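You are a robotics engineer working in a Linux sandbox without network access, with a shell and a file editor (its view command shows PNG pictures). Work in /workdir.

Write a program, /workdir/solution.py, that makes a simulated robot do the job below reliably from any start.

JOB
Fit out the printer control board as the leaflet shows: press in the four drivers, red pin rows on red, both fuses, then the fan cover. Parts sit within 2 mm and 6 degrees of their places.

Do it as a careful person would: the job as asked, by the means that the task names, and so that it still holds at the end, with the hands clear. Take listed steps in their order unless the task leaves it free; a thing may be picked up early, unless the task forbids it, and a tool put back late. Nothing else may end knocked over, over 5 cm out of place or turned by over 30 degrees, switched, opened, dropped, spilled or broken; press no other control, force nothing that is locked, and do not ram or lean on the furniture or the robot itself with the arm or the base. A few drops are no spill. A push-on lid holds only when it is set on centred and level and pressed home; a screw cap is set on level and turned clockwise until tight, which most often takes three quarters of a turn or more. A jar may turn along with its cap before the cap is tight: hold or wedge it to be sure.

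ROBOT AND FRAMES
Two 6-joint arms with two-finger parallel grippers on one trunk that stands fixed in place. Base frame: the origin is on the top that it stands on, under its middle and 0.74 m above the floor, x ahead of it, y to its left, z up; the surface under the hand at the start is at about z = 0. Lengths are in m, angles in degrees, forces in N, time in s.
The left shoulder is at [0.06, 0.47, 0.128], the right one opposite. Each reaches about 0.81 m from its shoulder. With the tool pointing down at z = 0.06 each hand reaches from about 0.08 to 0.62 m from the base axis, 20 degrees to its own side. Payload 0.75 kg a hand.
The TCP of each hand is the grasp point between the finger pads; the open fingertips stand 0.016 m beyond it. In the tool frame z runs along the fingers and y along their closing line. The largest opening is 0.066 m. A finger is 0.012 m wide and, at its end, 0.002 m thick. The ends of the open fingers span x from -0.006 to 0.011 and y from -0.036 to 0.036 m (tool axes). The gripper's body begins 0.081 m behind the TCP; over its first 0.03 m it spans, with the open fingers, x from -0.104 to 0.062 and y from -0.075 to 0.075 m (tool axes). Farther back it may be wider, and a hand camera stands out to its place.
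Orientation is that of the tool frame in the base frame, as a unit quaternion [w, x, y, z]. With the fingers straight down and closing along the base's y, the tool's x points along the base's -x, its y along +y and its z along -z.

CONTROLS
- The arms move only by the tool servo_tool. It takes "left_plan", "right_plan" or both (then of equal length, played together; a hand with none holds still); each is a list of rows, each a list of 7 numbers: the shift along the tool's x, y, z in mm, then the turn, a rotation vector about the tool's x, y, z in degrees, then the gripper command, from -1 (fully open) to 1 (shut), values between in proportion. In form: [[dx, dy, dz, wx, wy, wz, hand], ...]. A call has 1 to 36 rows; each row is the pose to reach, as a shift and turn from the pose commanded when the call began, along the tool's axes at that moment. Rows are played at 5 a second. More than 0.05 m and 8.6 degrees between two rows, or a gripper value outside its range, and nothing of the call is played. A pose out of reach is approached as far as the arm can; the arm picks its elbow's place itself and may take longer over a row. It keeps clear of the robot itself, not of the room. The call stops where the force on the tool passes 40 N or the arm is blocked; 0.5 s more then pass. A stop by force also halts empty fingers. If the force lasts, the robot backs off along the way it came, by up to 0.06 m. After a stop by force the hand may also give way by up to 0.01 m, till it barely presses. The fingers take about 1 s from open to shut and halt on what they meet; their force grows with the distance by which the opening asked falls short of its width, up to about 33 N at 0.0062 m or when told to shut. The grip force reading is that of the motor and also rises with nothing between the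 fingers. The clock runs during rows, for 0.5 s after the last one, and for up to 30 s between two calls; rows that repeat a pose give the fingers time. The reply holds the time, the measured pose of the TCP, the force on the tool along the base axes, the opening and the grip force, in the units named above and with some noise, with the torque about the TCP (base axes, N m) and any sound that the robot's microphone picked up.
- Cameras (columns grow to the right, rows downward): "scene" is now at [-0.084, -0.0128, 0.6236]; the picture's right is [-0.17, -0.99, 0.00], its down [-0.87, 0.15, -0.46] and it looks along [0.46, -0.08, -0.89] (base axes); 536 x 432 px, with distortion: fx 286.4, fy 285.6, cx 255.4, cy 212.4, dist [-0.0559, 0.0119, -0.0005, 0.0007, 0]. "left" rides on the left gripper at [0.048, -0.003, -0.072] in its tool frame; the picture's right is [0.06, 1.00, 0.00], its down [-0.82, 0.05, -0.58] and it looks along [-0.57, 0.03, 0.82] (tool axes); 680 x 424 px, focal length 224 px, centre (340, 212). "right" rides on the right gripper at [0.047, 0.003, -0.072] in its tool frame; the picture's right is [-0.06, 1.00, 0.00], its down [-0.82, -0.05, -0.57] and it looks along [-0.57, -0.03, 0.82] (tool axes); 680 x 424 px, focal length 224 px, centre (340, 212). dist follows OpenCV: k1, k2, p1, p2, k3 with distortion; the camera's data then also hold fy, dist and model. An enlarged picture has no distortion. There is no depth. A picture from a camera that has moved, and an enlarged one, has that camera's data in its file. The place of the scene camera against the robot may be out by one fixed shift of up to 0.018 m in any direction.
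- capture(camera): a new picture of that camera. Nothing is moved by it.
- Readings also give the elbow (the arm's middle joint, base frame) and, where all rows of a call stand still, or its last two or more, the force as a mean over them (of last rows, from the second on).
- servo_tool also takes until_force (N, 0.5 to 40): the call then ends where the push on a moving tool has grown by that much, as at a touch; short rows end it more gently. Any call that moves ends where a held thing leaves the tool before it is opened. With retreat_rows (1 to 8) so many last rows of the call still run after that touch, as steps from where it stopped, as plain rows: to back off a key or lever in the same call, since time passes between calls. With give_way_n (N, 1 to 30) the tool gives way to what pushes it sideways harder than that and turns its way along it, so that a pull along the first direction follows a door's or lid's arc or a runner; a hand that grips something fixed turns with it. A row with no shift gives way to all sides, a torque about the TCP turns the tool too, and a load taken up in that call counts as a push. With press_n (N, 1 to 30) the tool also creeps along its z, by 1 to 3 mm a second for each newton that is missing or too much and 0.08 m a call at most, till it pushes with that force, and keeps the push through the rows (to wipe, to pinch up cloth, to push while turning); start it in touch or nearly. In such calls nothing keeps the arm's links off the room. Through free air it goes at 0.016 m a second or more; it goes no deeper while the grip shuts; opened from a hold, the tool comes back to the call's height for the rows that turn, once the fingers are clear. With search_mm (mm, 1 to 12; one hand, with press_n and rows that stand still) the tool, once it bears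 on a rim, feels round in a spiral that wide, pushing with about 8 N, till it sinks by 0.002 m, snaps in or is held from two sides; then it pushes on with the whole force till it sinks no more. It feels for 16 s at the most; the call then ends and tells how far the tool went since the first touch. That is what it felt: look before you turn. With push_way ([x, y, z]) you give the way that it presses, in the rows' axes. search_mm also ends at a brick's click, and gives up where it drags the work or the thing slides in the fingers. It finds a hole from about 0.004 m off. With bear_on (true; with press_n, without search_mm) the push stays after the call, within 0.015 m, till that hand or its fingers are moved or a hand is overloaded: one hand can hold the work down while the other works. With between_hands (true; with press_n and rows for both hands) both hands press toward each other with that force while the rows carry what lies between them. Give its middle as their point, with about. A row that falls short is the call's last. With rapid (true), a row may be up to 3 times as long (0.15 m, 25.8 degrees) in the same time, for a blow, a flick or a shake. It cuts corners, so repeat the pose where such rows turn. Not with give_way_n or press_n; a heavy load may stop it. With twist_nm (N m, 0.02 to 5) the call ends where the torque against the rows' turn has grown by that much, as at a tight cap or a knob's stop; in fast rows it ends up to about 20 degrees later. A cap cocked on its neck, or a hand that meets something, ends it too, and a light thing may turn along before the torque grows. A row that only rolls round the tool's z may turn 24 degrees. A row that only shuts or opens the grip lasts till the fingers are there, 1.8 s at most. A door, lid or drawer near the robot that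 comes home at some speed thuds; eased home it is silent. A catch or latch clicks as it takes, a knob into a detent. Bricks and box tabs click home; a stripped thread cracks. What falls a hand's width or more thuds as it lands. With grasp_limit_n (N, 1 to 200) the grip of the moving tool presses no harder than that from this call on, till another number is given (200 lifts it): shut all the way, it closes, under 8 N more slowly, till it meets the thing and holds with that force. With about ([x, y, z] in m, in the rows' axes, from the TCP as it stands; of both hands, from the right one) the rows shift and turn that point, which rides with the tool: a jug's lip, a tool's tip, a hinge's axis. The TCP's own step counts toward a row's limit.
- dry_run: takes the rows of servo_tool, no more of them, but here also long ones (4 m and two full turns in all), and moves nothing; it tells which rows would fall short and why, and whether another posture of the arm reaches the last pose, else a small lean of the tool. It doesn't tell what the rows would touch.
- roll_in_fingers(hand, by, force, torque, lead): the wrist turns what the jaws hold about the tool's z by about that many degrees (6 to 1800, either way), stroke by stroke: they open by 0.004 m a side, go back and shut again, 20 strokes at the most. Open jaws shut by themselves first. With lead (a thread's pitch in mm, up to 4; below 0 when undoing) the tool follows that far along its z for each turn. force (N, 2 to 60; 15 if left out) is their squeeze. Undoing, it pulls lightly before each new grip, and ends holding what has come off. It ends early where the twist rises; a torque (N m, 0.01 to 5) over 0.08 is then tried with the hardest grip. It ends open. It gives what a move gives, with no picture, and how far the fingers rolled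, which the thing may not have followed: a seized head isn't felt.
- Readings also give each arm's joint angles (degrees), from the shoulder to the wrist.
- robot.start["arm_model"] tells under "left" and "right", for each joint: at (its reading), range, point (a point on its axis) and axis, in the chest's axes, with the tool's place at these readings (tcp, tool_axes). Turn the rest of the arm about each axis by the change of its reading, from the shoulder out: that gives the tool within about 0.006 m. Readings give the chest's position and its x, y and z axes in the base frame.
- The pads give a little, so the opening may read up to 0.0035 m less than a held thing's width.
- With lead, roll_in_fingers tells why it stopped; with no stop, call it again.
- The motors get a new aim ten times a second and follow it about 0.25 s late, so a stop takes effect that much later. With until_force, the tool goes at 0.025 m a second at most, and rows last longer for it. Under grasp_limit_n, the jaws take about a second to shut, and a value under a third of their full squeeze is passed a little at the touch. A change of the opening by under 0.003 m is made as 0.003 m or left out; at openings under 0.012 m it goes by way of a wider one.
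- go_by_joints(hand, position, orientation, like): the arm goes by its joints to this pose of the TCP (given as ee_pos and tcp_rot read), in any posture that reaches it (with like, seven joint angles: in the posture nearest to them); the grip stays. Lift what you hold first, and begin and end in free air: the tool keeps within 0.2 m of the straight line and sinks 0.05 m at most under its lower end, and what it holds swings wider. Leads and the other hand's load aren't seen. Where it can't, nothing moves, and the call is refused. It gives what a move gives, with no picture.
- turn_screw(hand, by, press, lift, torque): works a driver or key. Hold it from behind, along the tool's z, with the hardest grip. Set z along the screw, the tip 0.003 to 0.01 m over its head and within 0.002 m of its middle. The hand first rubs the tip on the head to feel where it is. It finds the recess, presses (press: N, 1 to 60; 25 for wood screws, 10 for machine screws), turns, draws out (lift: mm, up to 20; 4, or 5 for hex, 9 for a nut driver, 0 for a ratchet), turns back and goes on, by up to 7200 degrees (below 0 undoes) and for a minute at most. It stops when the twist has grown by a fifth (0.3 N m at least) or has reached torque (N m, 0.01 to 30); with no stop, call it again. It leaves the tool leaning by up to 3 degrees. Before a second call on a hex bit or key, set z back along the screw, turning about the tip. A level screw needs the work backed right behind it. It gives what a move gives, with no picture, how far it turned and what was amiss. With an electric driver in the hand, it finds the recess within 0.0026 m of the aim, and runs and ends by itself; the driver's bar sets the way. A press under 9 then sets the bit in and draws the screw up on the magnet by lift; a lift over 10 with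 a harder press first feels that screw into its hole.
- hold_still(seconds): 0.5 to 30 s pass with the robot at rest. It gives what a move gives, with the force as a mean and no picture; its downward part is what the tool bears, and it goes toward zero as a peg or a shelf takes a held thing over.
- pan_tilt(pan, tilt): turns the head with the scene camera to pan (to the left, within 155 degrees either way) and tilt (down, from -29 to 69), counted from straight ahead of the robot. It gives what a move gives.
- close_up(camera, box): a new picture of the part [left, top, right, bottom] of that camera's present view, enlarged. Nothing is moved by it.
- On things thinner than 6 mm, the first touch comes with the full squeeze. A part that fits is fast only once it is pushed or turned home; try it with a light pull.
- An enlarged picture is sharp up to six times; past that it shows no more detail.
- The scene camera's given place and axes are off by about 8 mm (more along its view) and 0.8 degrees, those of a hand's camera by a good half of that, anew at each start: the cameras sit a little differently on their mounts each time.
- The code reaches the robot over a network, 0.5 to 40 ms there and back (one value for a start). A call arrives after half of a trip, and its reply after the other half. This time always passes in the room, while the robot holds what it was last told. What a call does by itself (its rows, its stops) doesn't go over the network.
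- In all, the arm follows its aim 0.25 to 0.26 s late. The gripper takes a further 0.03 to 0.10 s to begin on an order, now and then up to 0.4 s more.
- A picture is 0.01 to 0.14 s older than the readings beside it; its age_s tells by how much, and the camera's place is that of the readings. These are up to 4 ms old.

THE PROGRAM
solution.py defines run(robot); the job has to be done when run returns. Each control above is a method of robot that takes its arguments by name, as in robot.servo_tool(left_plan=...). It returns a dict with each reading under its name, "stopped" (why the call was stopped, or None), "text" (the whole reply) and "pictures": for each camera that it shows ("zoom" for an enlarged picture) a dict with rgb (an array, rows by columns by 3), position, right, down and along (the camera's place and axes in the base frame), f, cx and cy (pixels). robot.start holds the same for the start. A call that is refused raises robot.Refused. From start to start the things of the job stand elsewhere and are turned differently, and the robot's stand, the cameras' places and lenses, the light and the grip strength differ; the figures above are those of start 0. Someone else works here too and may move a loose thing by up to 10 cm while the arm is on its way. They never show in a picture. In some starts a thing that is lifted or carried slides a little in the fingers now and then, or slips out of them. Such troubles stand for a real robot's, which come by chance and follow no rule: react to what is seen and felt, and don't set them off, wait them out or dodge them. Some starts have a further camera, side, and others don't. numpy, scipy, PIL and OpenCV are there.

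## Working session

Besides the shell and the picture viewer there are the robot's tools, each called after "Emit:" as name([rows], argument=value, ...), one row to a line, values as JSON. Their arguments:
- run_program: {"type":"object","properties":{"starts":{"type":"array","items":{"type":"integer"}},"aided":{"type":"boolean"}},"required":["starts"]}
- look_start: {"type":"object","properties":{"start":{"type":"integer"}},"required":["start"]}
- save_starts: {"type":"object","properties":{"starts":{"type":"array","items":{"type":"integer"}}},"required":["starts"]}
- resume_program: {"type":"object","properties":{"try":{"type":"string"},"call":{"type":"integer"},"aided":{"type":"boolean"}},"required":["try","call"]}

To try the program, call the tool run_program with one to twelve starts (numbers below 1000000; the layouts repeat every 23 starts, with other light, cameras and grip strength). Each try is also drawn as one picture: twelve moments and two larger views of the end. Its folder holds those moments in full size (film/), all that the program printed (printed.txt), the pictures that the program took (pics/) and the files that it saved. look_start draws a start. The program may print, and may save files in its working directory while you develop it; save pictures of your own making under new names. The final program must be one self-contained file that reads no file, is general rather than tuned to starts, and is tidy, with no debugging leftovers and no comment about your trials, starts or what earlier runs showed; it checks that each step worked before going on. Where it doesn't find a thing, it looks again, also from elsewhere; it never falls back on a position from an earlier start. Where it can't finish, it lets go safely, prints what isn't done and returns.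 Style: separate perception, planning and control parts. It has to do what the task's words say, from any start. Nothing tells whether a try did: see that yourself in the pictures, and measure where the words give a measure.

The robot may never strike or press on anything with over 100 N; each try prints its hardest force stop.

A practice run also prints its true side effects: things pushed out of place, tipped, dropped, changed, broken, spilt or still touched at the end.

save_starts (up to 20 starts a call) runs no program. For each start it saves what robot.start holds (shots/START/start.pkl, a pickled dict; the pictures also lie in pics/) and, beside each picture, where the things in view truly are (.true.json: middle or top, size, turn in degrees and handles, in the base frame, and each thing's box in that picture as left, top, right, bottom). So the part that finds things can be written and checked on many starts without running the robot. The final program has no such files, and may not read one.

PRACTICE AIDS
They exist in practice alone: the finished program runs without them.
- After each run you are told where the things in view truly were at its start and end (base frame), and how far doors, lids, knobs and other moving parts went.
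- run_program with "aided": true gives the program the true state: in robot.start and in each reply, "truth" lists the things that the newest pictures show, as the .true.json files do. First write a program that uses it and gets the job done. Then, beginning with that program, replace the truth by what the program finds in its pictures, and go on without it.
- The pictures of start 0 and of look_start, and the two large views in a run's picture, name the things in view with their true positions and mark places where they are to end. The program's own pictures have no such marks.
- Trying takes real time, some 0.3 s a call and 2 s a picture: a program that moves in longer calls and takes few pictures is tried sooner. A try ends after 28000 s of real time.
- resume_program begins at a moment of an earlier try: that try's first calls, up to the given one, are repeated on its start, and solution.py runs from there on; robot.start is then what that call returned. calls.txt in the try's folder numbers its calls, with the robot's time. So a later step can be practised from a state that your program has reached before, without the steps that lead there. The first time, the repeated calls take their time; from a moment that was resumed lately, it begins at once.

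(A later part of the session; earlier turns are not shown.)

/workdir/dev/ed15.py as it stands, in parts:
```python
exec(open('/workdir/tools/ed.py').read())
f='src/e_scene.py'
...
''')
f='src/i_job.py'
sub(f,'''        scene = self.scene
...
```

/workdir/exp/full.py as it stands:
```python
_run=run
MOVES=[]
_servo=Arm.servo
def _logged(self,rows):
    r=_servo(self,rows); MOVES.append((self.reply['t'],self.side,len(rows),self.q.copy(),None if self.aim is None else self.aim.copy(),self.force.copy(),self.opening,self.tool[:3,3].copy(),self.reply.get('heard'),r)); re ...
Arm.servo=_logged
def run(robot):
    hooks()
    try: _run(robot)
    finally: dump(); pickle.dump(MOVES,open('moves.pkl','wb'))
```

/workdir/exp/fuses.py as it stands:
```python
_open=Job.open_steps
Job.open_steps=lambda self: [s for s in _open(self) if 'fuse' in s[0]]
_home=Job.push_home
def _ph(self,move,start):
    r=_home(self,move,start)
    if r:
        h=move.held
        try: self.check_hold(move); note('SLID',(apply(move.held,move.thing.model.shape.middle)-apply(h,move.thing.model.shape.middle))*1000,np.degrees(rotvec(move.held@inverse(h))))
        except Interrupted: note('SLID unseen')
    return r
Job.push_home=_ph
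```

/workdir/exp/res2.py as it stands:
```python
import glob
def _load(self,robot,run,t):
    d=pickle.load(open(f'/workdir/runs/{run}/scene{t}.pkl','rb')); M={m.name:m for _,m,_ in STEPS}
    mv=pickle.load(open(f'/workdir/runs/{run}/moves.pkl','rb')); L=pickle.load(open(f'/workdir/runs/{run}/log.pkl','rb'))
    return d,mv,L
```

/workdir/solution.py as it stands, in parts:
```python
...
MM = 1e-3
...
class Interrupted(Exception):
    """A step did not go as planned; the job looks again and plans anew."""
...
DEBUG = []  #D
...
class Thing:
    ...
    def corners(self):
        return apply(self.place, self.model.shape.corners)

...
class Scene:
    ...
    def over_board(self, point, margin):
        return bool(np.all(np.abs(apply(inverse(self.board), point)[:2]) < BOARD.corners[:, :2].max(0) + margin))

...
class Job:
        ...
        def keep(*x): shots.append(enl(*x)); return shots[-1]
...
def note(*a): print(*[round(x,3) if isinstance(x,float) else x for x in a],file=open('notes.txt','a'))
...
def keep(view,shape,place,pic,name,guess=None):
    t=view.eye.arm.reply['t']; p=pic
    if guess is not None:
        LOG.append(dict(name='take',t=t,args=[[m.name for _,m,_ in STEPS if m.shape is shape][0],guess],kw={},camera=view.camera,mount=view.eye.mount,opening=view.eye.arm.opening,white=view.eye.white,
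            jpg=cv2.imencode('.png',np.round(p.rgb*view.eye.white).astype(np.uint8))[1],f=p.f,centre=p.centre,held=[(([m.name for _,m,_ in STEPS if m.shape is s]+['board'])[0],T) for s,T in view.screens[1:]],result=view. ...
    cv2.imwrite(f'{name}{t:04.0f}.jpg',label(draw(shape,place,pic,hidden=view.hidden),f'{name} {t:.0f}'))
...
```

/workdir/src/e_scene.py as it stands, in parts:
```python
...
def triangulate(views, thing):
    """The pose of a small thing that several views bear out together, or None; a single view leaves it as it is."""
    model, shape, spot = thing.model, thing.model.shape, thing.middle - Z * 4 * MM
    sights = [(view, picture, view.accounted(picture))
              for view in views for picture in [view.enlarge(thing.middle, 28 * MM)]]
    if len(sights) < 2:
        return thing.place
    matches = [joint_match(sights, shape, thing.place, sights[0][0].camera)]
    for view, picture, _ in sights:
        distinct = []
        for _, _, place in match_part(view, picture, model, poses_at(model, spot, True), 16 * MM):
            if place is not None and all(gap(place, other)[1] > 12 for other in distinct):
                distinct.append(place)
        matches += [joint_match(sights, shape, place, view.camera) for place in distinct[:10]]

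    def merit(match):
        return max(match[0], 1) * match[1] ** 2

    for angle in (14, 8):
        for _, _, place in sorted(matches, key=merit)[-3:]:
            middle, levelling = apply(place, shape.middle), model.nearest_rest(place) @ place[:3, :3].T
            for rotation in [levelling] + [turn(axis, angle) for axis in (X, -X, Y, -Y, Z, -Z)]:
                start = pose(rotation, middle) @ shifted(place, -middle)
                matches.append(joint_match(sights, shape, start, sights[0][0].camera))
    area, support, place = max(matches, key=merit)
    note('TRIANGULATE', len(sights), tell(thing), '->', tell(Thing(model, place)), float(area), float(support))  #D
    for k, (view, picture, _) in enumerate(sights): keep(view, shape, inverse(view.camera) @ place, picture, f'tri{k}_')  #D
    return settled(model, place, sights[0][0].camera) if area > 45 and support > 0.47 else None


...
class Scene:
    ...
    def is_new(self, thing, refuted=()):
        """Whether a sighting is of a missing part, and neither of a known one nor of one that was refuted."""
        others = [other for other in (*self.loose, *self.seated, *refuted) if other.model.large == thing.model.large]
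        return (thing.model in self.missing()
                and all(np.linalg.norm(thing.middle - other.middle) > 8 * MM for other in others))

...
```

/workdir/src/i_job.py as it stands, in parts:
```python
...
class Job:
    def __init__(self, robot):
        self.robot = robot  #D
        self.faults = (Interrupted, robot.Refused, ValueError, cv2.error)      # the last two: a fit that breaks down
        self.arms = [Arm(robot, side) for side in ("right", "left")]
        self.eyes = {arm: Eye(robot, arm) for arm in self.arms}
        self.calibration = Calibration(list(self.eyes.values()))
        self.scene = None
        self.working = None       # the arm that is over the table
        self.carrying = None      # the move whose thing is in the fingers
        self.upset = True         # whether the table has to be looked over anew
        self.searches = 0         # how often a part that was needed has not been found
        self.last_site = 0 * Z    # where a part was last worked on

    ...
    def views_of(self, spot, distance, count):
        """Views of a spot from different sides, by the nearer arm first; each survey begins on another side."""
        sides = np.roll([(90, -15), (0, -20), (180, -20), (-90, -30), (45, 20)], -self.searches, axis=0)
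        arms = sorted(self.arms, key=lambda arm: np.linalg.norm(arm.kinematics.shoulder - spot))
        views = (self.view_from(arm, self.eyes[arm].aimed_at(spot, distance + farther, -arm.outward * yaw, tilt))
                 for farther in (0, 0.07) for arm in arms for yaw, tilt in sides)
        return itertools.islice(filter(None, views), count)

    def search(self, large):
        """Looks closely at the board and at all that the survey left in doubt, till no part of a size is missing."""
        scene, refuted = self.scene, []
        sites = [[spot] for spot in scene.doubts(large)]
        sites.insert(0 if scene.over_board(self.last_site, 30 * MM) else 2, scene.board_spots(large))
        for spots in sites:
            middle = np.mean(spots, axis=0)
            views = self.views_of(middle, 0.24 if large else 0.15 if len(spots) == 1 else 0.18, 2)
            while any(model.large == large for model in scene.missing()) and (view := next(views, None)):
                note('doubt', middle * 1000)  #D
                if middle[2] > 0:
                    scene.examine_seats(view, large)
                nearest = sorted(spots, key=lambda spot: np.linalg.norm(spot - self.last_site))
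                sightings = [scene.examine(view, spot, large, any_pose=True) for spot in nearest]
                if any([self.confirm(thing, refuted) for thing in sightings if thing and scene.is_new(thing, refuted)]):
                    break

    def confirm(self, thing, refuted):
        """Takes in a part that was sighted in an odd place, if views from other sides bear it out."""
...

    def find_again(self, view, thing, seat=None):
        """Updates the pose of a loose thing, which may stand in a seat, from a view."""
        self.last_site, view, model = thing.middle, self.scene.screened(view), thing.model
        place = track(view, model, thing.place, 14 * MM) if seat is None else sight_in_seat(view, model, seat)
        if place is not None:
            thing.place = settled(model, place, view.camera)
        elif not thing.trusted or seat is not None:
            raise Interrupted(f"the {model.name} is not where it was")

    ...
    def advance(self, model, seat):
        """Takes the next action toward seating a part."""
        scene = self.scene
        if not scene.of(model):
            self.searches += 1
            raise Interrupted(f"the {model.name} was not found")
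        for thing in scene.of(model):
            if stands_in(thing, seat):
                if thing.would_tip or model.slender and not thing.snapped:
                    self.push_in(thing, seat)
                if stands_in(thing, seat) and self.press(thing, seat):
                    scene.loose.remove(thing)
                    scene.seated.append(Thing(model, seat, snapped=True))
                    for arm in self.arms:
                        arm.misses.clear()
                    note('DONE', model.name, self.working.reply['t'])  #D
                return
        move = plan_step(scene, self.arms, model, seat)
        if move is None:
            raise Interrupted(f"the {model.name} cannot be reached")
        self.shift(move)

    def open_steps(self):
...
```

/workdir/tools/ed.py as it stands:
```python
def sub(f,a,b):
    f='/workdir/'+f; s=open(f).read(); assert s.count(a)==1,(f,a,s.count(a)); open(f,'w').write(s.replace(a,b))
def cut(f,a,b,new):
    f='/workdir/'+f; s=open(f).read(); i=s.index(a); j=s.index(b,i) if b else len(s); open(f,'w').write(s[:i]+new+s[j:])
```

```bash
cd /workdir; sed -i 's/if area > 45 and support > 0.47 else None/if area > 45 and support > 0.5 else None/' src/e_scene.py; ls -la exp | head -40; cut -c1-160 exp/res2.py | head -30; grep -ln "res2" tools/* dev/* 2>/dev/null; for r in 300:254 311:299 305:858; do awk -v T=${r#*:} '$2>T-4 && $2<T+1.5' runs/067_start${r%:*}/calls.txt | cut -c1-100; echo; done; cat build.sh
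```

```text
total 824
drwxr-xr-x  2 agent agent   4096 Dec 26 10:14 .
drwxr-xr-x 20 agent agent   4096 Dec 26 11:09 ..
-rw-r--r--  1 agent agent    570 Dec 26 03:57 back.py
-rw-r--r--  1 agent agent    566 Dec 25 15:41 body.py
-rw-r--r--  1 agent agent   1854 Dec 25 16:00 calib.py
-rw-r--r--  1 agent agent   4119 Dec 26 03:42 common.py
-rw-r--r--  1 agent agent    747 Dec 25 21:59 drop.py
-rw-r--r--  1 agent agent   1007 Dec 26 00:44 drop2.py
-rw-r--r--  1 agent agent    671 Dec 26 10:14 drop3.py
-rw-r--r--  1 agent agent   1510 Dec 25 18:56 dry.py
-rw-r--r--  1 agent agent     43 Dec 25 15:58 e1.py
-rw-r--r--  1 agent agent    833 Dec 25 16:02 e2.py
-rw-r--r--  1 agent agent    637 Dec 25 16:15 e3.py
-rw-r--r--  1 agent agent   1308 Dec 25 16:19 e4.py
-rw-r--r--  1 agent agent    366 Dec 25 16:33 e5.py
-rw-r--r--  1 agent agent   1546 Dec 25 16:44 e6.py
-rw-r--r--  1 agent agent   1522 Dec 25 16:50 e7.py
-rw-r--r--  1 agent agent   1566 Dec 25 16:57 e8.py
-rw-r--r--  1 agent agent    416 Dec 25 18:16 full.py
-rw-r--r--  1 agent agent   2007 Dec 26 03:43 fuse.py
-rw-r--r--  1 agent agent    459 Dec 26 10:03 fuses.py
-rw-r--r--  1 agent agent    716 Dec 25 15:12 joints.py
-rw-r--r--  1 agent agent   1257 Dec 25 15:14 joints2.py
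-rw-r--r--  1 agent agent   1172 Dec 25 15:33 joints3.py
-rw-r--r--  1 agent agent   1364 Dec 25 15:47 noise.py
-rw-r--r--  1 agent agent    718 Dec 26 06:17 rel.py
-rw-r--r--  1 agent agent    997 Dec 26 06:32 rel_v.py
-rw-r--r--  1 agent agent 708498 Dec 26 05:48 res2.py
-rw-r--r--  1 agent agent    182 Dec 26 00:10 resume.py
-rw-r--r--  1 agent agent   1189 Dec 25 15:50 settle.py
-rw-r--r--  1 agent agent    599 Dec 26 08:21 skew.py
-rw-r--r--  1 agent agent   1536 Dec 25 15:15 views.py
-rw-r--r--  1 agent agent   1518 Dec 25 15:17 views2.py
import zlib,base64
_S=['eJzsnQe81cTWxamiKFip9oKC3swkM8cKigIqCqJiRbDRRAVBBARUbKjYG/aCvffeFcGCCoq9997ABiLtW5PJnGRmdq4XvN773vfi/vne8ZwkN5Ocs7Nn5j9rndDgov3r1on/OW5i27Ma9h168PD+E89qfsT
_init=Job.__init__
def _init2(self,robot):
    robot.start['pictures']={s:robot.capture(camera=s)['pictures'][s] for s in ('left','right')}
    _init(self,robot)
    d=min((pickle.loads(zlib.decompress(base64.b64decode(s))) for s in _S),key=lambda d:abs(d['t']-robot.start['t'])); M={m.name:m for _,m,_ in STEPS}
    for a,(side,off,room) in zip(self.arms,d['arms']):
        a.offsets=off; a.elbow_room=room; self.eyes[a].mount,self.eyes[a].white=d['eyes'][side]
    sc=self.scene=Scene(d['board'],robot_blocks([a.kinematics.shoulder for a in self.arms])); sc.clutter=d['clutter'].astype(np.float32)
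    sc.loose=[Thing(M[n],p) for n,p in d['loose']]; sc.seated=[Thing(M[n],p,True) for n,p in d['seated']]
    self.upset=False; self.working=self.arms[0]
Job.__init__=_init2
195 251.6 s servo_tool
196 252.3 s servo_tool
197 254.0 s servo_tool
198 254.8 s servo_tool

229 296.6 s servo_tool
230 297.3 s servo_tool
231 299.0 s servo_tool
232 299.8 s servo_tool

689 854.2 s servo_tool
690 855.8 s servo_tool
691 856.5 s servo_tool
692 858.2 s servo_tool
693 858.9 s servo_tool

#!/bin/bash
cd /workdir
if [ $# -eq 0 ]; then cat src/[a-y]_*.py | grep -v '#D$' > solution.py; else cat src/[a-y]_*.py exp/common.py "$@" > solution.py; fi
python3 -m py_compile solution.py && wc -l solution.py
```

```bash
cd /workdir; cat exp/resume.py; ./build.sh exp/resume.py exp/fuses.py exp/full.py
```

```text
_init=Job.__init__
def _init2(self,robot):
    robot.start['pictures']={s:robot.capture(camera=s)['pictures'][s] for s in ('left','right')}
    _init(self,robot)
Job.__init__=_init2
2480 solution.py
```

Emit:
resume_program(try="067_start300", call=198)

```text
start 300: the program ran to its end; ended at 1193 s after 615 calls; force stops 0; side effects: none; picture: runs/068_start300/film.png
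truly, at the start (base frame, m): white motor driver middle [0.17, -0.349, 0.008], turned -122.0 degrees; white motor driver middle [0.457, -0.218, 0.008], turned -30.0 degrees; purple motor driver middle [0.35, -0.257, 0.008], turned 174.0 degrees; green motor driver middle [0.461, -0.033, 0.008], turned -70.0 degrees; red blade fuse middle [0.334, -0.126, 0.007], turned -28.0 degrees; blue blade fuse middle [0.416, -0.034, 0.002], turned -81.0 degrees; fan cover middle [0.376, 0.127, 0.024], turned -9.0 degrees; hot end clamp middle [0.425, 0.44, 0.013], turned -90.0 degrees; hot end fan middle [0.425, 0.515, 0.005], turned -90.0 degrees; hot end middle [0.403, 0.375, 0.011], turned -90.0 degrees; carriage back plate middle [0.31, 0.515, 0.027], turned -90.0 degrees; fan guard middle [0.425, 0.587, 0.004], turned -90.0 degrees; print head leaflet middle [0.619, 0.515, 0.133], turned -90.0 degrees; fan shroud middle [0.39, 0.31, 0.023], turned -90.0 degrees; thumb nut middle [0.39, 0.65, 0.007], turned 90.0 degrees; wheel spacer middle [0.217, 0.493, 0.005], turned 90.0 degrees
truly, at the end (base frame, m): white motor driver middle [0.17, -0.349, 0.008], turned -122.0 degrees; white motor driver middle [0.457, -0.218, 0.008], turned -30.0 degrees; purple motor driver middle [0.35, -0.257, 0.008], turned 174.0 degrees; green motor driver middle [0.461, -0.033, 0.008], turned -70.0 degrees; red blade fuse middle [0.276, 0.015, 0.022], turned 90.0 degrees; blue blade fuse middle [0.276, -0.025, 0.022], turned 89.0 degrees; fan cover middle [0.376, 0.127, 0.024], turned -9.0 degrees; wheel spacer middle [0.217, 0.449, 0.005], turned 90.0 degrees; carriage front plate middle [0.27, 0.325, 0.014], turned -90.0 degrees; wheel spacer middle [0.217, 0.493, 0.005], turned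 90.0 degrees; carriage back plate middle [0.31, 0.515, 0.027], turned -90.0 degrees; hot end middle [0.403, 0.375, 0.011], turned -90.0 degrees; wheel spacer middle [0.217, 0.537, 0.005], turned 90.0 degrees; hot end clamp middle [0.425, 0.44, 0.013], turned -90.0 degrees; fan shroud middle [0.39, 0.31, 0.023], turned -90.0 degrees; wheel spacer middle [0.217, 0.581, 0.005], turned 90.0 degrees
Looking again: the red fuse is not where it was
Looking again: the red fuse is not where it was
All parts are pressed home.
```

Emit:
resume_program(try="067_start311", call=232)

```text
start 311: the program ran to its end; ended at 1520 s after 909 calls; force stops 0; side effects: none; picture: runs/069_start311/film.png
truly, at the start (base frame, m): white motor driver middle [0.316, -0.26, 0.008], turned 131.0 degrees; white motor driver middle [0.138, -0.076, 0.008], turned 77.0 degrees; purple motor driver middle [0.458, -0.179, 0.008], turned -154.0 degrees; green motor driver middle [0.065, -0.12, 0.008], turned -178.0 degrees; red blade fuse middle [0.477, -0.111, 0.002], turned -79.0 degrees; blue blade fuse middle [0.181, -0.211, 0.002], turned -152.0 degrees; fan cover middle [0.271, 0.048, 0.029], turned 29.0 degrees; yellow air duct middle [0.364, 0.231, 0.011], turned -90.0 degrees; green air duct middle [0.42, 0.241, 0.011], turned -90.0 degrees; fuse holder middle [0.235, -0.198, 0.006], turned -90.0 degrees; fan shroud middle [0.39, 0.31, 0.023], turned -90.0 degrees; control board leaflet middle [0.612, -0.084, 0.133], turned -90.0 degrees; carriage front plate middle [0.27, 0.325, 0.014], turned -90.0 degrees; hot end middle [0.403, 0.375, 0.011], turned -90.0 degrees; hot end clamp middle [0.425, 0.44, 0.013], turned -90.0 degrees
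truly, at the end (base frame, m): white motor driver middle [0.316, -0.26, 0.008], turned 131.0 degrees; white motor driver middle [0.138, -0.076, 0.008], turned 77.0 degrees; purple motor driver middle [0.458, -0.179, 0.008], turned -154.0 degrees; green motor driver middle [0.065, -0.12, 0.008], turned -178.0 degrees; red blade fuse middle [0.276, 0.015, 0.022], turned 89.0 degrees; blue blade fuse middle [0.276, -0.025, 0.022], turned 90.0 degrees; fan cover middle [0.254, -0.378, 0.029], turned 91.0 degrees; wheel spacer middle [0.217, 0.449, 0.005], turned 90.0 degrees; wheel spacer middle [0.217, 0.493, 0.005], turned 90.0 degrees; carriage back plate middle [0.31, 0.515, 0.027], turned -90.0 degrees; carriage front plate middle [0.27, 0.325, 0.014], turned -90.0 degrees; wheel spacer middle [0.217, 0.537, 0.005], turned 90.0 degrees; hot end middle [0.403, 0.375, 0.011], turned -90.0 degrees; hot end clamp middle [0.425, 0.44, 0.013], turned -90.0 degrees; fan shroud middle [0.39, 0.31, 0.023], turned -90.0 degrees; wheel spacer middle [0.217, 0.581, 0.005], turned 90.0 degrees
Looking again: the red fuse cannot be reached
Looking again: the red fuse was not found
All parts are pressed home.
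```

```bash
cd /workdir; for r in 068_start300 069_start311; do echo == $r; grep -v "^board\|^held\|^HOME\|^miss\|^insert\|^after\|^stands\|^press\|^left\|^SLID\|^down" runs/$r/notes.txt | cut -c1-150 | uniq | head -70; done
```

```text
== 068_start300
doubt [460.39 -32.44   0.  ]
TRIANGULATE 3 grD(458,-32,7.5;-160,105) -> grD(459,-33,6.3;-160,104) 218.397 0.726
doubt [420.15 240.34   0.  ]
doubt [306.69 -29.89  12.  ]
TRIANGULATE 3 reF(269,-25,20.4;-174,39) -> reF(272,-26,17.3;-175,10) 65.717 0.751
survey [] blF(413,-33,2.2;10,87) faC(372,128,24.0;59,90) whD(453,-219,7.5;-120,105) whD(168,-349,7.5;148,105) puD(347,-256,9.3;87,104) grD(459,-33,7.5
reF(272,-26,17.3;-175,10) right grip1 tilt 58->-19 to reF(280,-380,9.1;6,87) cost 9.44
again 0.0 0.0
take 0.0 [-0.05 -0.05  0.  ] [-3.8  -0.12 -1.84] [-0.    0.    0.04]
cover 149.842 147.325 [ 0.56 -0.25  0.02] 545.6
PICK WIDTH 0.009
reF(272,-26,17.3;-175,10) right grip1 tilt -26->51 to reF(280,-380,9.1;6,87) cost 9.89
again 2.048 2.257
take 0.717 [0.71 0.71 0.72] [-0.21  0.25  0.13] [ 0.03  0.01 -0.33]
cover 133.748 135.016 [-1.16  0.15 -0.13] 588.3
PICK WIDTH 0.009
reF(272,-26,19.4;-175,12) left grip0 tilt -35->51 to reF(150,90,2.2;140,87) cost 9.16
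again 3.394 3.65
take 0.515 [0.51 0.51 0.51] [-0.08 -0.12  0.04] [ 0.05 -0.02  0.3 ]
cover 17.802 17.144 [ 0.12  0.27 -2.54] 629.9
PICK WIDTH 0.022
reF(272,-24,22.4;-173,10) left grip0 tilt 57->-35 to reF(150,90,2.2;-40,87) cost 7.23
TROUBLE 659.0 the red fuse is not where it was
doubt [306.69 -29.89  12.  ]
TRIANGULATE 3 reF(267,-24,15.6;-173,43) -> reF(271,-26,18.0;-175,9) 63.5 0.741
doubt [459.9  -33.44   0.  ]
TRIANGULATE 3 grD(458,-32,7.5;-160,105) -> grD(459,-33,6.2;-160,105) 214.208 0.732
survey [] blF(413,-33,2.2;-170,87) faC(372,128,24.0;64,90) whD(453,-219,7.5;-120,105) whD(168,-349,7.5;148,105) puD(347,-256,9.2;87,104) reF(271,-26,1
reF(271,-26,18.0;-175,9) right grip0 tilt 55->-31 to reF(280,-380,2.2;80,87) cost 9.73
again 0.0 0.0
take 0.187 [0.05 0.05 0.19] [0.04 0.48 3.95] [0.01 0.   0.04]
cover 12.731 10.14 [-0.34 -0.39  0.32] 860.8
reF(282,-379,2.2;81,87) right grip0 tilt -43->44 to SEAT cost 2.95
TROUBLE 889.6 the red fuse is not where it was
doubt [460.96 -36.92   0.  ]
TRIANGULATE 3 grD(458,-32,7.5;-160,105) -> grD(459,-33,6.3;-160,106) 215.465 0.729
survey [] whD(453,-219,7.5;-120,105) whD(167,-349,7.5;148,105) puD(347,-256,9.0;86,104) reF(281,-390,2.2;79,87) blF(414,-34,2.2;9,87) faC(372,128,24.0
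reF(281,-390,2.2;79,87) right grip0 tilt -35->52 to SEAT cost 3.40
again 0.392 0.547
take 0.75 [0.75 0.75 0.75] [-0.04  0.16 -0.18] [-0.04 -0.01 -0.02]
cover 9.73 10.452 [ 0.56  0.82 -0.76] 1020.8
DONE red fuse 1089.1
blF(414,-34,2.2;9,87) right grip0 tilt -35->52 to SEAT cost 3.43
again 1.762 0.143
take 0.826 [0.83 0.83 0.83] [ 0.04 -0.02 -0.46] [-0.01 -0.06  0.1 ]
cover 9.73 14.977 [-0.53  0.08 -1.8 ] 1117.6
DONE blue fuse 1183.7
== 069_start311
doubt [422.62 238.22   0.  ]
doubt [364.64 233.21   0.  ]
doubt [310.5  -32.63  12.  ]
doubt [425.95 425.5    0.  ]
doubt [215.77 450.24   0.  ]
doubt [215.67 495.08   0.  ]
doubt [376.4 373.5   0. ]
TRIANGULATE 3 reF(376,371,9.5;30,79) -> reF(376,371,18.2;46,82) 156.576 0.369
doubt [ 7.75 66.67  0.  ]
doubt [ 518.09 -265.49    0.  ]
doubt [ 524.04 -322.66    0.  ]
doubt [505.57 502.23   0.  ]
doubt [ 524.71 -453.69    0.  ]
doubt [ 545.57 -163.04    0.  ]
doubt [549.43 381.3    0.  ]
TRIANGULATE 3 reF(536,390,28.5;-0,8) -> reF(536,391,27.3;-0,5) 46.978 0.535
survey [] whD(138,-78,7.5;-12,105) grD(66,-123,7.5;92,105) blF(180,-214,2.2;118,87) puD(455,-182,7.5;116,105) whD(313,-263,7.5;41,105) faC(250,-382,29
TROUBLE 680.2 the red fuse cannot be reached
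doubt [422.47 238.82   0.  ]
doubt [364.67 233.54   0.  ]
doubt [310.5  -32.63  12.  ]
doubt [215.77 450.75   0.  ]
doubt [215.95 495.23   0.  ]
doubt [426.24 426.33   0.  ]
doubt [376.6  374.12   0.  ]
TRIANGULATE 3 reF(376,371,9.3;34,79) -> reF(376,371,19.3;4,83) 155.86 0.383
doubt [ 7.06 67.63  0.  ]
doubt [ 519.02 -264.97    0.  ]
doubt [428.7  441.52   0.  ]
doubt [ 521.66 -387.19    0.  ]
doubt [ 520.71 -316.44    0.  ]
doubt [503.65 498.2    0.  ]
doubt [ 520.2  -443.12    0.  ]
doubt [549.55 381.18   0.  ]
doubt [559.85 394.5    0.  ]
doubt [303.98 373.28   0.  ]
doubt [ 545.68 -162.96    0.  ]
doubt [303.93 279.6    0.  ]
doubt [550.62 -15.1    0.  ]
doubt [ 536.99 -221.64    0.  ]
doubt [ 545.36 -186.71    0.  ]
survey ['red fuse'] whD(138,-78,7.5;-12,105) grD(67,-123,7.5;92,105) blF(180,-214,2.2;-62,87) puD(455,-182,7.5;116,105) whD(313,-263,7.5;40,105) faC(2
TROUBLE 1116.2 the red fuse was not found
doubt [422.85 241.79   0.  ]
doubt [364.71 240.13   0.  ]
doubt [310.5  -32.63  12.  ]
TRIANGULATE 3 reF(266,-17,18.6;2,88) -> reF(267,-17,20.9;4,84) 63.613 0.713
survey [] blF(180,-214,2.2;118,87) puD(456,-182,7.5;116,105) grD(63,-122,7.5;92,105) whD(313,-262,7.5;41,105) faC(250,-382,29.0;0,0) whD(136,-77,7.5;-
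reF(267,-17,20.9;4,84) right grip2 tilt 49->50 to reF(150,80,9.1;124,87) cost 6.71
again 0.888 3.711
take 0.766 [0.63 0.77 0.76] [ 0.16  0.19 -0.49] [-0.13 -0.   -0.31]
cover 28.8 28.616 [-0.35  0.03 -0.22] 1257.4
reF(150,80,9.1;124,87) left grip1 tilt -43->44 to SEAT cost 3.22
again 3.757 0.542
take 0.73 [0.73 0.73 0.73] [-0.34 -0.03  0.15] [ 0.11  0.02 -0.29]
cover 92.94 87.095 [ 0.36 -0.14 -0.1 ] 1308.4
DONE red fuse 1428.8
blF(180,-214,2.2;118,87) right grip0 tilt -35->52 to SEAT cost 3.40
again 1.687 0.016
take 0.84 [0.84 0.84 0.84] [ 0.12 -0.01 -0.34] [-0.04  0.01  0.21]
cover 9.73 10.725 [-0.71  0.09 -0.79] 1451.4
DONE blue fuse 1510.5
```

```bash
cd /workdir; cat > dev/ed16.py <<'E'
exec(open('/workdir/tools/ed.py').read())
sub('src/e_scene.py','if area > 45 and support > 0.5 else None','if area > 48 and support > 0.56 else None')
f='src/i_job.py'
sub(f,'''            views = self.views_of(middle, 0.24 if large else 0.15 if len(spots) == 1 else 0.18, 2)
''','''            views = self.views_of(middle, *((0.24, 2) if large else (0.15, 2) if len(spots) == 1 else (0.18, 3)))
''')
sub(f,'''        if move is None:
            raise Interrupted(f"the {model.name} cannot be reached")
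''','''        if move is None:
            self.searches += 1
            raise Interrupted(f"the {model.name} cannot be reached")
''')
sub(f,'# how often a part that was needed has not been found','# how often a part that was needed has not been found within reach')
E
python3 dev/ed16.py; ./build.sh; awk 'length>120' solution.py; grep -n "note(\|DEBUG\|keep(\|snap(\|#D\|open(" solution.py; python3 -m pyflakes solution.py 2>&1 | head; diff <(cat src_pre13/[a-y]_*.py | grep -v '#D$') solution.py | head -220
```

```text
2357 solution.py
python3.13: No module named pyflakes
298a299,303
>     def encloses(self, place, points, depth):
>         """Which of these points lie so deep within the shape at a place."""
>         heights = self.normals @ apply(inverse(place), points).T - self.offsets[..., None]
>         return np.any(heights.max(0) < -depth, axis=0)
> 
736a742,746
>     def buried(self, points):
>         """The share of these points of the base frame that lie well within the screens other than the fingers."""
>         local = apply(inverse(self.tool), points)
>         return np.any([shape.encloses(place, local, 0.8 * MM) for shape, place in self.screens[1:]], axis=0).mean()
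> 
883a894
>     trusted: bool = False     # whether several views have just agreed on its pose
952c963
<     Returns the area (mm^2) that matches its colours, the support of its edges and its pose in the base frame.
---
>     Returns, the best first: the area (mm^2) that matches its colours, the support of its edges and its pose.
969c980,986
<     return max(matches, key=lambda entry: entry[0])[1:]
---
>     return [entry[1:] for entry in sorted(matches, key=lambda entry: -entry[0])]
> 
> 
> def poses_at(model, spot, any_pose):
>     """Poses in which a part may lie on a spot: as on a table, or any way up."""
>     rests = model.rests + [align(up, Z) for up in EVERY_WAY if any_pose and (up[0] > -0.1 or not model.symmetric)]
>     return [model.resting(rest, yaw, spot) for rest in rests for yaw in range(0, 360, 10 if model.large else 15)]
981,986c998,999
<         rests = model.rests
<         if any_pose:
<             rests = rests + [align(up, Z) for up in EVERY_WAY if up[0] > -0.1 or not model.symmetric]
<         places = [model.resting(rest, yaw, spot) for rest in rests for yaw in range(0, 360, 10 if large else 15)]
<         area, support, place = match_part(view, picture, model, places, 70 * MM if large else 16 * MM,
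<                                           thorough=any_pose)
---
>         area, support, place = match_part(view, picture, model, poses_at(model, spot, any_pose),
>                                           70 * MM if large else 16 * MM, thorough=any_pose)[0]
992a1006,1056
> def joint_match(sights, shape, place, camera):
>     """Fits a shape to several views, each with its close-up, from a pose whose distance from a camera is unsure.
> 
>     Returns the mean area (mm^2) that matches its colours, the mean support of its edges and its pose.
>     """
>     def supports(shifts):
>         return np.array([edge_supports(shape, inverse(view.camera) @ place, picture, view.hidden, shifts(view))[0]
>                          for view, picture, _ in sights])
> 
>     def buried(shift=0.0):
>         return sights[0][0].buried(apply(place, shape.edge_points[shape.edge_points[:, 2] > 0]) + shift)
> 
>     depths = np.arange(-20, 20, 0.7)[:, None] * MM * unit(apply(place, shape.middle) - camera[:3, 3])
>     free = np.array([buried(depth) < 0.15 for depth in depths])
>     place = shifted(place, depths[np.argmax(supports(lambda view: depths @ view.camera[:3, :3]).mean(0) + free)])
>     for reach, (view, picture, _) in itertools.product((3, 2, 1.5, 1, 1, 0.6, 0.6), sights):
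>         place = view.camera @ view.fit(shape, place, [picture], [reach], belief(0.7, 3)).place
>     slack = np.array(list(itertools.product(range(-3, 4), range(-3, 4), [0]))) * 0.3 * MM
>     area = sum(score for view, picture, unseen in sights
>                for score, _ in scan(shape, [inverse(view.camera) @ place], picture, 0.4 * MM, 0.8 * MM, unseen))
>     return area / len(sights), supports(lambda view: slack).max(1).mean() * np.clip(1.2 - 4 * buried(), 0, 1), place
> 
> 
> def triangulate(views, thing):
>     """The pose of a small thing that several views bear out together, or None; a single view leaves it as it is."""
>     model, shape, spot = thing.model, thing.model.shape, thing.middle - Z * 4 * MM
>     sights = [(view, picture, view.accounted(picture))
>               for view in views for picture in [view.enlarge(thing.middle, 28 * MM)]]
>     if len(sights) < 2:
>         return thing.place
>     matches = [joint_match(sights, shape, thing.place, sights[0][0].camera)]
>     for view, picture, _ in sights:
>         distinct = []
>         for _, _, place in match_part(view, picture, model, poses_at(model, spot, True), 16 * MM):
>             if place is not None and all(gap(place, other)[1] > 12 for other in distinct):
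>                 distinct.append(place)
>         matches += [joint_match(sights, shape, place, view.camera) for place in distinct[:10]]
> 
>     def merit(match):
>         return max(match[0], 1) * match[1] ** 2
> 
>     for angle in (14, 8):
>         for _, _, place in sorted(matches, key=merit)[-3:]:
>             middle, levelling = apply(place, shape.middle), model.nearest_rest(place) @ place[:3, :3].T
>             for rotation in [levelling] + [turn(axis, angle) for axis in (X, -X, Y, -Y, Z, -Z)]:
>                 start = pose(rotation, middle) @ shifted(place, -middle)
>                 matches.append(joint_match(sights, shape, start, sights[0][0].camera))
>     area, support, place = max(matches, key=merit)
>     return settled(model, place, sights[0][0].camera) if area > 48 and support > 0.56 else None
> 
> 
998c1062
<     _, support, place = match_part(view, picture, model, places, leeway)
---
>     _, support, place = match_part(view, picture, model, places, leeway)[0]
1008c1072
<     _, support, place = match_part(view, picture, model, places, (2 if model.slender else 4) * MM, belief(2, 6))
---
>     _, support, place = match_part(view, picture, model, places, (2 if model.slender else 4) * MM, belief(2, 6))[0]
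1205c1269
<         """Takes in the missing part that lies near a spot, if one does."""
---
>         """The missing part that seems to lie near a spot; or None."""
1207,1212c1271,1277
<         thing = identify(self.screened(view), spot, models, any_pose) if models else None
<         if thing is None or any(np.linalg.norm(thing.middle - other.middle) < 8 * MM
<                                 for other in self.loose + self.seated if other.model.large == large):
<             return False
<         self.loose.append(thing)
<         return True
---
>         return identify(self.screened(view), spot, models, any_pose) if models else None
> 
>     def is_new(self, thing, refuted=()):
>         """Whether a sighting is of a missing part, and neither of a known one nor of one that was refuted."""
>         others = [other for other in (*self.loose, *self.seated, *refuted) if other.model.large == thing.model.large]
>         return (thing.model in self.missing()
>                 and all(np.linalg.norm(thing.middle - other.middle) > 8 * MM for other in others))
1230c1295,1298
<             if not (near and table > 0.3 and view.pixels(around)[1].all() and self.examine(view, spot, large)):
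---
>             thing = near and table > 0.3 and view.pixels(around)[1].all() and self.examine(view, spot, large)
>             if thing and self.is_new(thing):
>                 self.loose.append(thing)
>             else:
1808c1876
<         self.searches = 0         # how often a part that was needed has not been found
---
>         self.searches = 0         # how often a part that was needed has not been found within reach
1909c1977
<         scene = self.scene
---
>         scene, refuted = self.scene, []
1914c1982
<             views = self.views_of(middle, 0.24 if large else 0.15 if len(spots) == 1 else 0.18, 2)
---
>             views = self.views_of(middle, *((0.24, 2) if large else (0.15, 2) if len(spots) == 1 else (0.18, 3)))
1919c1987,1988
<                 if any([scene.examine(view, spot, large, any_pose=True) for spot in nearest]):
---
>                 sightings = [scene.examine(view, spot, large, any_pose=True) for spot in nearest]
>                 if any([self.confirm(thing, refuted) for thing in sightings if thing and scene.is_new(thing, refuted)]):
1921a1991,2001
>     def confirm(self, thing, refuted):
>         """Takes in a part that was sighted in an odd place, if views from other sides bear it out."""
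>         scene, place = self.scene, thing.place
>         if not thing.model.large:
>             place = triangulate(map(scene.screened, self.views_of(thing.middle, 0.14, 3)), thing)
>         if place is not None and scene.is_new(Thing(thing.model, place)):
>             scene.loose.append(Thing(thing.model, place, trusted=not thing.model.large))
>             return True
>         refuted.append(thing)
>         return False
> 
1926c2006,2008
<         if place is None:
---
>         if place is not None:
>             thing.place = settled(model, place, view.camera)
>         elif not thing.trusted or seat is not None:
1928d2009
<         thing.place = settled(model, place, view.camera)
1977c2058
<         in_reach = self.reach_round(move)
---
>         thing.trusted, in_reach = False, self.reach_round(move)
2237a2319
>             self.searches += 1
```

```bash
cd /workdir; cat > dev/ed17.py <<'E'
exec(open('/workdir/tools/ed.py').read())
f='src/i_job.py'
cut(f,'    def confirm(self','    def find_again','''    def confirm(self, thing, refuted):
        """Takes in a part that was sighted; a small one off the table only if views from other sides bear it out."""
        scene, model, place = self.scene, thing.model, thing.place
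        aloft = not model.large and (thing.corners[:, 2].min() > 0.1 * MM or scene.over_board(thing.middle, 0))
        if aloft:
            place = triangulate(map(scene.screened, self.views_of(thing.middle, 0.14, 3)), thing)
        if place is not None and scene.is_new(Thing(model, place)):
            scene.loose.append(Thing(model, place, trusted=aloft))
            return True
        refuted.append(thing)
        return False

''')
E
python3 dev/ed17.py; ./build.sh; awk 'length>120' solution.py; grep -c "note(\|DEBUG\|keep(\|#D" solution.py; python3 -c "import solution; print('ok')"; rm -rf src_v070; cp -r src src_v070; cp solution.py solution_v070.py
```

```text
2358 solution.py
0
ok
```

Emit:
run_program(starts=[316,317,318,319,320,321,322,323])

```text
start 316: the program ran to its end; ended at 912 s after 778 calls; force stops 0; side effects: none; picture: runs/070_start316/film.png
truly, at the start (base frame, m): white motor driver middle [0.44, -0.105, 0.008], turned -72.0 degrees; purple motor driver middle [0.432, -0.032, 0.008], turned -136.0 degrees; green motor driver middle [0.308, -0.265, 0.008], turned 13.0 degrees; blue blade fuse middle [0.314, -0.165, 0.002], turned -23.0 degrees; fan cover middle [0.358, 0.131, 0.024], turned 1.0 degrees; yellow air duct middle [0.364, 0.231, 0.011], turned -90.0 degrees; green air duct middle [0.42, 0.241, 0.011], turned -90.0 degrees; fuse holder middle [0.235, -0.198, 0.006], turned -90.0 degrees; fan shroud middle [0.39, 0.31, 0.023], turned -90.0 degrees; carriage front plate middle [0.27, 0.325, 0.014], turned -90.0 degrees; control board leaflet middle [0.602, -0.09, 0.133], turned -83.0 degrees; hot end middle [0.403, 0.375, 0.011], turned -90.0 degrees; hot end clamp middle [0.425, 0.44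, 0.013], turned -90.0 degrees; carriage back plate middle [0.31, 0.515, 0.027], turned -90.0 degrees; hot end fan middle [0.425, 0.515, 0.005], turned -90.0 degrees
truly, at the end (base frame, m): white motor driver middle [0.328, -0.014, 0.025], turned -90.0 degrees; white motor driver middle [0.328, 0.018, 0.025], turned -90.0 degrees; purple motor driver middle [0.328, -0.046, 0.025], turned -90.0 degrees; red blade fuse middle [0.276, 0.015, 0.022], turned 89.0 degrees; blue blade fuse middle [0.276, -0.025, 0.022], turned 89.0 degrees; fan cover middle [0.328, -0.03, 0.034], turned 90.0 degrees; carriage front plate middle [0.27, 0.325, 0.014], turned -90.0 degrees; carriage back plate middle [0.31, 0.515, 0.027], turned -90.0 degrees; hot end middle [0.403, 0.375, 0.011], turned -90.0 degrees; fan shroud middle [0.39, 0.31, 0.023], turned -90.0 degrees; green air duct middle [0.42, 0.241, 0.011], turned -90.0 degrees; fuse holder middle [0.235, -0.198, 0.006], turned -90.0 degrees; print head leaflet middle [0.619, 0.515, 0.133], turned -90.0 degrees
All parts are pressed home.

start 317: the program ran to its end; ended at 1064 s after 906 calls; force stops 0; side effects: none; picture: runs/070_start317/film.png
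truly, at the start (base frame, m): purple motor driver middle [0.294, -0.184, 0.008], turned -83.0 degrees; green motor driver middle [0.419, -0.194, 0.008], turned 43.0 degrees; fan cover middle [0.362, 0.084, 0.024], turned 149.0 degrees; fuse holder middle [0.235, -0.198, 0.006], turned -90.0 degrees; yellow air duct middle [0.364, 0.231, 0.011], turned -90.0 degrees; carriage front plate middle [0.27, 0.325, 0.014], turned -90.0 degrees; fan shroud middle [0.39, 0.31, 0.023], turned -90.0 degrees; control board leaflet middle [0.615, -0.031, 0.133], turned -89.0 degrees; hot end middle [0.403, 0.375, 0.011], turned -90.0 degrees
truly, at the end (base frame, m): fan cover middle [0.328, -0.03, 0.034], turned -90.0 degrees; carriage front plate middle [0.27, 0.325, 0.014], turned -90.0 degrees; carriage back plate middle [0.31, 0.515, 0.027], turned -90.0 degrees; fuse holder middle [0.235, -0.198, 0.006], turned -90.0 degrees; print head leaflet middle [0.619, 0.515, 0.133], turned -90.0 degrees
All parts are pressed home.

start 318: the program ran to its end; ended at 928 s after 799 calls; force stops 0; side effects: none; picture: runs/070_start318/film.png
truly, at the start (base frame, m): green motor driver middle [0.314, -0.216, 0.008], turned -86.0 degrees; blue blade fuse middle [0.19, -0.185, 0.002], turned -36.0 degrees; fan cover middle [0.369, 0.153, 0.024], turned 9.0 degrees; yellow air duct middle [0.364, 0.231, 0.011], turned -90.0 degrees; green air duct middle [0.42, 0.241, 0.011], turned -90.0 degrees; fuse holder middle [0.235, -0.198, 0.006], turned -90.0 degrees; fan shroud middle [0.39, 0.31, 0.023], turned -90.0 degrees; carriage front plate middle [0.27, 0.325, 0.014], turned -90.0 degrees; hot end middle [0.403, 0.375, 0.011], turned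 -90.0 degrees; control board leaflet middle [0.619, -0.03, 0.133], turned -90.0 degrees; hot end clamp middle [0.425, 0.44, 0.013], turned -90.0 degrees
truly, at the end (base frame, m): white motor driver middle [0.328, -0.014, 0.025], turned -90.0 degrees; green motor driver middle [0.328, -0.078, 0.025], turned -90.0 degrees; red blade fuse middle [0.276, 0.015, 0.022], turned 89.0 degrees; blue blade fuse middle [0.276, -0.025, 0.022], turned 90.0 degrees; fan cover middle [0.328, -0.03, 0.034], turned 90.0 degrees; carriage front plate middle [0.27, 0.325, 0.014], turned -90.0 degrees; carriage back plate middle [0.31, 0.515, 0.027], turned -90.0 degrees; fan shroud middle [0.39, 0.31, 0.023], turned -90.0 degrees; fuse holder middle [0.235, -0.198, 0.006], turned -90.0 degrees; print head leaflet middle [0.619, 0.515, 0.133], turned -90.0 degrees
All parts are pressed home.

start 319: the program ran to its end; ended at 1061 s after 882 calls; force stops 0; side effects: none; picture: runs/070_start319/film.png
truly, at the start (base frame, m): red blade fuse middle [0.388, -0.163, 0.002], turned -64.0 degrees; blue blade fuse middle [0.271, -0.257, 0.002], turned -39.0 degrees; fan cover middle [0.162, 0.08, 0.024], turned -134.0 degrees; fuse holder middle [0.235, -0.198, 0.006], turned -90.0 degrees; control board leaflet middle [0.58, 0.04, 0.133], turned -85.0 degrees; yellow air duct middle [0.364, 0.231, 0.011], turned -90.0 degrees; fan shroud middle [0.39, 0.31, 0.023], turned -90.0 degrees; carriage front plate middle [0.27, 0.325, 0.014], turned -90.0 degrees
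truly, at the end (base frame, m): white motor driver middle [0.328, 0.018, 0.025], turned -90.0 degrees; white motor driver middle [0.328, -0.014, 0.025], turned -90.0 degrees; purple motor driver middle [0.328, -0.046, 0.025], turned -90.0 degrees; green motor driver middle [0.328, -0.078, 0.025], turned -90.0 degrees; fan cover middle [0.328, -0.03, 0.034], turned 90.0 degrees; carriage front plate middle [0.27, 0.325, 0.014], turned -90.0 degrees; carriage back plate middle [0.31, 0.515, 0.027], turned -90.0 degrees; fuse holder middle [0.235, -0.198, 0.006], turned -90.0 degrees; green air duct middle [0.42, 0.241, 0.011], turned -90.0 degrees; print head leaflet middle [0.619, 0.515, 0.133], turned -90.0 degrees
All parts are pressed home.

start 320: the program ran to its end; ended at 1081 s after 906 calls; force stops 0; side effects: none; picture: runs/070_start320/film.png
truly, at the start (base frame, m): green motor driver middle [0.317, -0.155, 0.008], turned 127.0 degrees; red blade fuse middle [0.463, -0.178, 0.002], turned 19.0 degrees; blue blade fuse middle [0.382, -0.179, 0.002], turned -37.0 degrees; fan cover middle [0.232, 0.155, 0.024], turned -157.0 degrees; yellow air duct middle [0.364, 0.231, 0.011], turned -90.0 degrees; green air duct middle [0.42, 0.241, 0.011], turned -90.0 degrees; control board leaflet middle [0.572, 0.074, 0.133], turned -93.0 degrees; fuse holder middle [0.235, -0.198, 0.006], turned -90.0 degrees; fan shroud middle [0.39, 0.31, 0.023], turned -90.0 degrees; carriage front plate middle [0.27, 0.325, 0.014], turned -90.0 degrees; hot end middle [0.403, 0.375, 0.011], turned -90.0 degrees; hot end clamp middle [0.425, 0.44, 0.013], turned -90.0 degrees
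truly, at the end (base frame, m): white motor driver middle [0.328, -0.014, 0.025], turned -90.0 degrees; white motor driver middle [0.328, 0.018, 0.025], turned -89.0 degrees; purple motor driver middle [0.328, -0.046, 0.025], turned -90.0 degrees; green motor driver middle [0.328, -0.078, 0.025], turned -90.0 degrees; fan cover middle [0.328, -0.03, 0.034], turned 90.0 degrees; carriage front plate middle [0.27, 0.325, 0.014], turned -90.0 degrees; carriage back plate middle [0.31, 0.515, 0.027], turned -90.0 degrees; fan shroud middle [0.39, 0.31, 0.023], turned -90.0 degrees; fuse holder middle [0.235, -0.198, 0.006], turned -90.0 degrees; green air duct middle [0.42, 0.241, 0.011], turned -90.0 degrees; print head leaflet middle [0.619, 0.515, 0.133], turned -90.0 degrees
All parts are pressed home.

start 321: the program ran to its end; ended at 977 s after 865 calls; force stops 0; side effects: none; picture: runs/070_start321/film.png
truly, at the start (base frame, m): white motor driver middle [0.111, -0.052, 0.008], turned 81.0 degrees; white motor driver middle [0.192, -0.074, 0.008], turned -35.0 degrees; purple motor driver middle [0.335, -0.181, 0.008], turned -69.0 degrees; green motor driver middle [0.407, -0.119, 0.008], turned -15.0 degrees; red blade fuse middle [0.277, -0.339, 0.002], turned 121.0 degrees; blue blade fuse middle [0.116, -0.217, 0.002], turned 52.0 degrees; fan cover middle [0.305, 0.115, 0.029], turned -11.0 degrees; control board leaflet middle [0.571, -0.035, 0.133], turned -81.0 degrees; yellow air duct middle [0.364, 0.231, 0.011], turned -90.0 degrees; green air duct middle [0.42, 0.241, 0.011], turned -90.0 degrees; fan shroud middle [0.39, 0.31, 0.023], turned -90.0 degrees; fuse holder middle [0.235, -0.198, 0.006], turned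 -90.0 degrees; carriage front plate middle [0.27, 0.325, 0.014], turned -90.0 degrees; hot end middle [0.403, 0.375, 0.011], turned -90.0 degrees; hot end clamp middle [0.425, 0.44, 0.013], turned -90.0 degrees
truly, at the end (base frame, m): white motor driver middle [0.328, -0.014, 0.025], turned -90.0 degrees; white motor driver middle [0.328, 0.018, 0.025], turned -90.0 degrees; purple motor driver middle [0.328, -0.046, 0.025], turned -90.0 degrees; green motor driver middle [0.328, -0.078, 0.025], turned -90.0 degrees; red blade fuse middle [0.276, 0.015, 0.022], turned 90.0 degrees; blue blade fuse middle [0.276, -0.025, 0.022], turned 90.0 degrees; fan cover middle [0.328, -0.03, 0.034], turned 90.0 degrees; wheel spacer middle [0.217, 0.449, 0.005], turned 90.0 degrees; carriage front plate middle [0.27, 0.325, 0.014], turned -90.0 degrees; carriage back plate middle [0.31, 0.515, 0.027], turned -90.0 degrees; wheel spacer middle [0.217, 0.493, 0.005], turned 90.0 degrees; hot end middle [0.403, 0.375, 0.011], turned -90.0 degrees; wheel spacer middle [0.217, 0.537, 0.005], turned 90.0 degrees; hot end clamp middle [0.425, 0.44, 0.013], turned -90.0 degrees; fan shroud middle [0.39, 0.31, 0.023], turned -90.0 degrees; wheel spacer middle [0.217, 0.581, 0.005], turned 90.0 degrees
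All parts are pressed home.

start 322: the program ran to its end; ended at 1071 s after 895 calls; force stops 0; side effects: none; picture: runs/070_start322/film.png
truly, at the start (base frame, m): white motor driver middle [0.406, -0.221, 0.008], turned -156.0 degrees; white motor driver middle [0.138, -0.162, 0.008], turned -119.0 degrees; purple motor driver middle [0.329, -0.172, 0.008], turned 161.0 degrees; green motor driver middle [0.407, -0.117, 0.008], turned -51.0 degrees; red blade fuse middle [0.395, -0.185, 0.002], turned -135.0 degrees; blue blade fuse middle [0.292, 0.098, 0.002], turned -90.0 degrees; fan cover middle [0.246, 0.178, 0.024], turned 178.0 degrees; control board leaflet middle [0.598, -0.006, 0.133], turned -86.0 degrees; yellow air duct middle [0.364, 0.231, 0.011], turned -90.0 degrees; fuse holder middle [0.235, -0.198, 0.006], turned -90.0 degrees; green air duct middle [0.42, 0.241, 0.011], turned -90.0 degrees; fan shroud middle [0.39, 0.31, 0.023], turned -90.0 degrees; carriage front plate middle [0.27, 0.325, 0.014], turned -90.0 degrees; hot end middle [0.403, 0.375, 0.011], turned -90.0 degrees
truly, at the end (base frame, m): red blade fuse middle [0.276, 0.015, 0.022], turned 90.0 degrees; blue blade fuse middle [0.276, -0.025, 0.022], turned 90.0 degrees; fan cover middle [0.328, -0.03, 0.034], turned -90.0 degrees; wheel spacer middle [0.217, 0.449, 0.005], turned 90.0 degrees; carriage front plate middle [0.27, 0.325, 0.014], turned -90.0 degrees; wheel spacer middle [0.217, 0.493, 0.005], turned 90.0 degrees; carriage back plate middle [0.31, 0.515, 0.027], turned -90.0 degrees; hot end middle [0.403, 0.375, 0.011], turned -90.0 degrees; wheel spacer middle [0.217, 0.537, 0.005], turned 90.0 degrees; hot end clamp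 middle [0.425, 0.44, 0.013], turned -90.0 degrees; fan shroud middle [0.39, 0.31, 0.023], turned -90.0 degrees; wheel spacer middle [0.217, 0.581, 0.005], turned 90.0 degrees; hot end fan middle [0.425, 0.515, 0.005], turned -90.0 degrees; yellow air duct middle [0.364, 0.231, 0.011], turned -90.0 degrees; fuse holder middle [0.235, -0.198, 0.006], turned -90.0 degrees; fan guard middle [0.425, 0.587, 0.004], turned -90.0 degrees
All parts are pressed home.

start 323: the program ran to its end; ended at 1393 s after 1071 calls; force stops 0; side effects: none; picture: runs/070_start323/film.png
truly, at the start (base frame, m): white motor driver middle [0.17, -0.349, 0.008], turned -122.0 degrees; white motor driver middle [0.457, -0.218, 0.008], turned -30.0 degrees; purple motor driver middle [0.35, -0.257, 0.008], turned 174.0 degrees; green motor driver middle [0.461, -0.033, 0.008], turned -70.0 degrees; red blade fuse middle [0.334, -0.126, 0.007], turned -28.0 degrees; blue blade fuse middle [0.416, -0.034, 0.002], turned -81.0 degrees; fan cover middle [0.376, 0.127, 0.024], turned -9.0 degrees; yellow air duct middle [0.364, 0.231, 0.011], turned -90.0 degrees; fuse holder middle [0.235, -0.198, 0.006], turned -90.0 degrees; green air duct middle [0.42, 0.241, 0.011], turned -90.0 degrees; control board leaflet middle [0.61, -0.036, 0.133], turned -94.0 degrees; fan shroud middle [0.39, 0.31, 0.023], turned -90.0 degrees; carriage front plate middle [0.27, 0.325, 0.014], turned -90.0 degrees; hot end middle [0.403, 0.375, 0.011], turned -90.0 degrees
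truly, at the end (base frame, m): white motor driver middle [0.328, -0.014, 0.025], turned -90.0 degrees; white motor driver middle [0.328, 0.018, 0.025], turned -90.0 degrees; purple motor driver middle [0.328, -0.046, 0.025], turned -91.0 degrees; green motor driver middle [0.328, -0.078, 0.025], turned -90.0 degrees; red blade fuse middle [0.276, 0.015, 0.022], turned 90.0 degrees; blue blade fuse middle [0.276, -0.025, 0.022], turned 90.0 degrees; fan cover middle [0.328, -0.03, 0.034], turned 90.0 degrees; wheel spacer middle [0.217, 0.449, 0.005], turned 90.0 degrees; carriage front plate middle [0.27, 0.325, 0.014], turned -90.0 degrees; wheel spacer middle [0.217, 0.493, 0.005], turned 90.0 degrees; carriage back plate middle [0.31, 0.515, 0.027], turned -90.0 degrees; hot end middle [0.403, 0.375, 0.011], turned -90.0 degrees; hot end clamp middle [0.425, 0.44, 0.013], turned -90.0 degrees; fan shroud middle [0.39, 0.31, 0.023], turned -90.0 degrees; hot end fan middle [0.425, 0.515, 0.005], turned -90.0 degrees; yellow air duct middle [0.364, 0.231, 0.011], turned -90.0 degrees
Looking again: the right arm stopped: stopped in row 13 (right hand): the held thing left the tool; the commanded pose is now the measured one
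Looking again: the right arm stopped: stopped in row 8 (right hand): the held thing left the tool; the commanded pose is now the measured one
All parts are pressed home.
```

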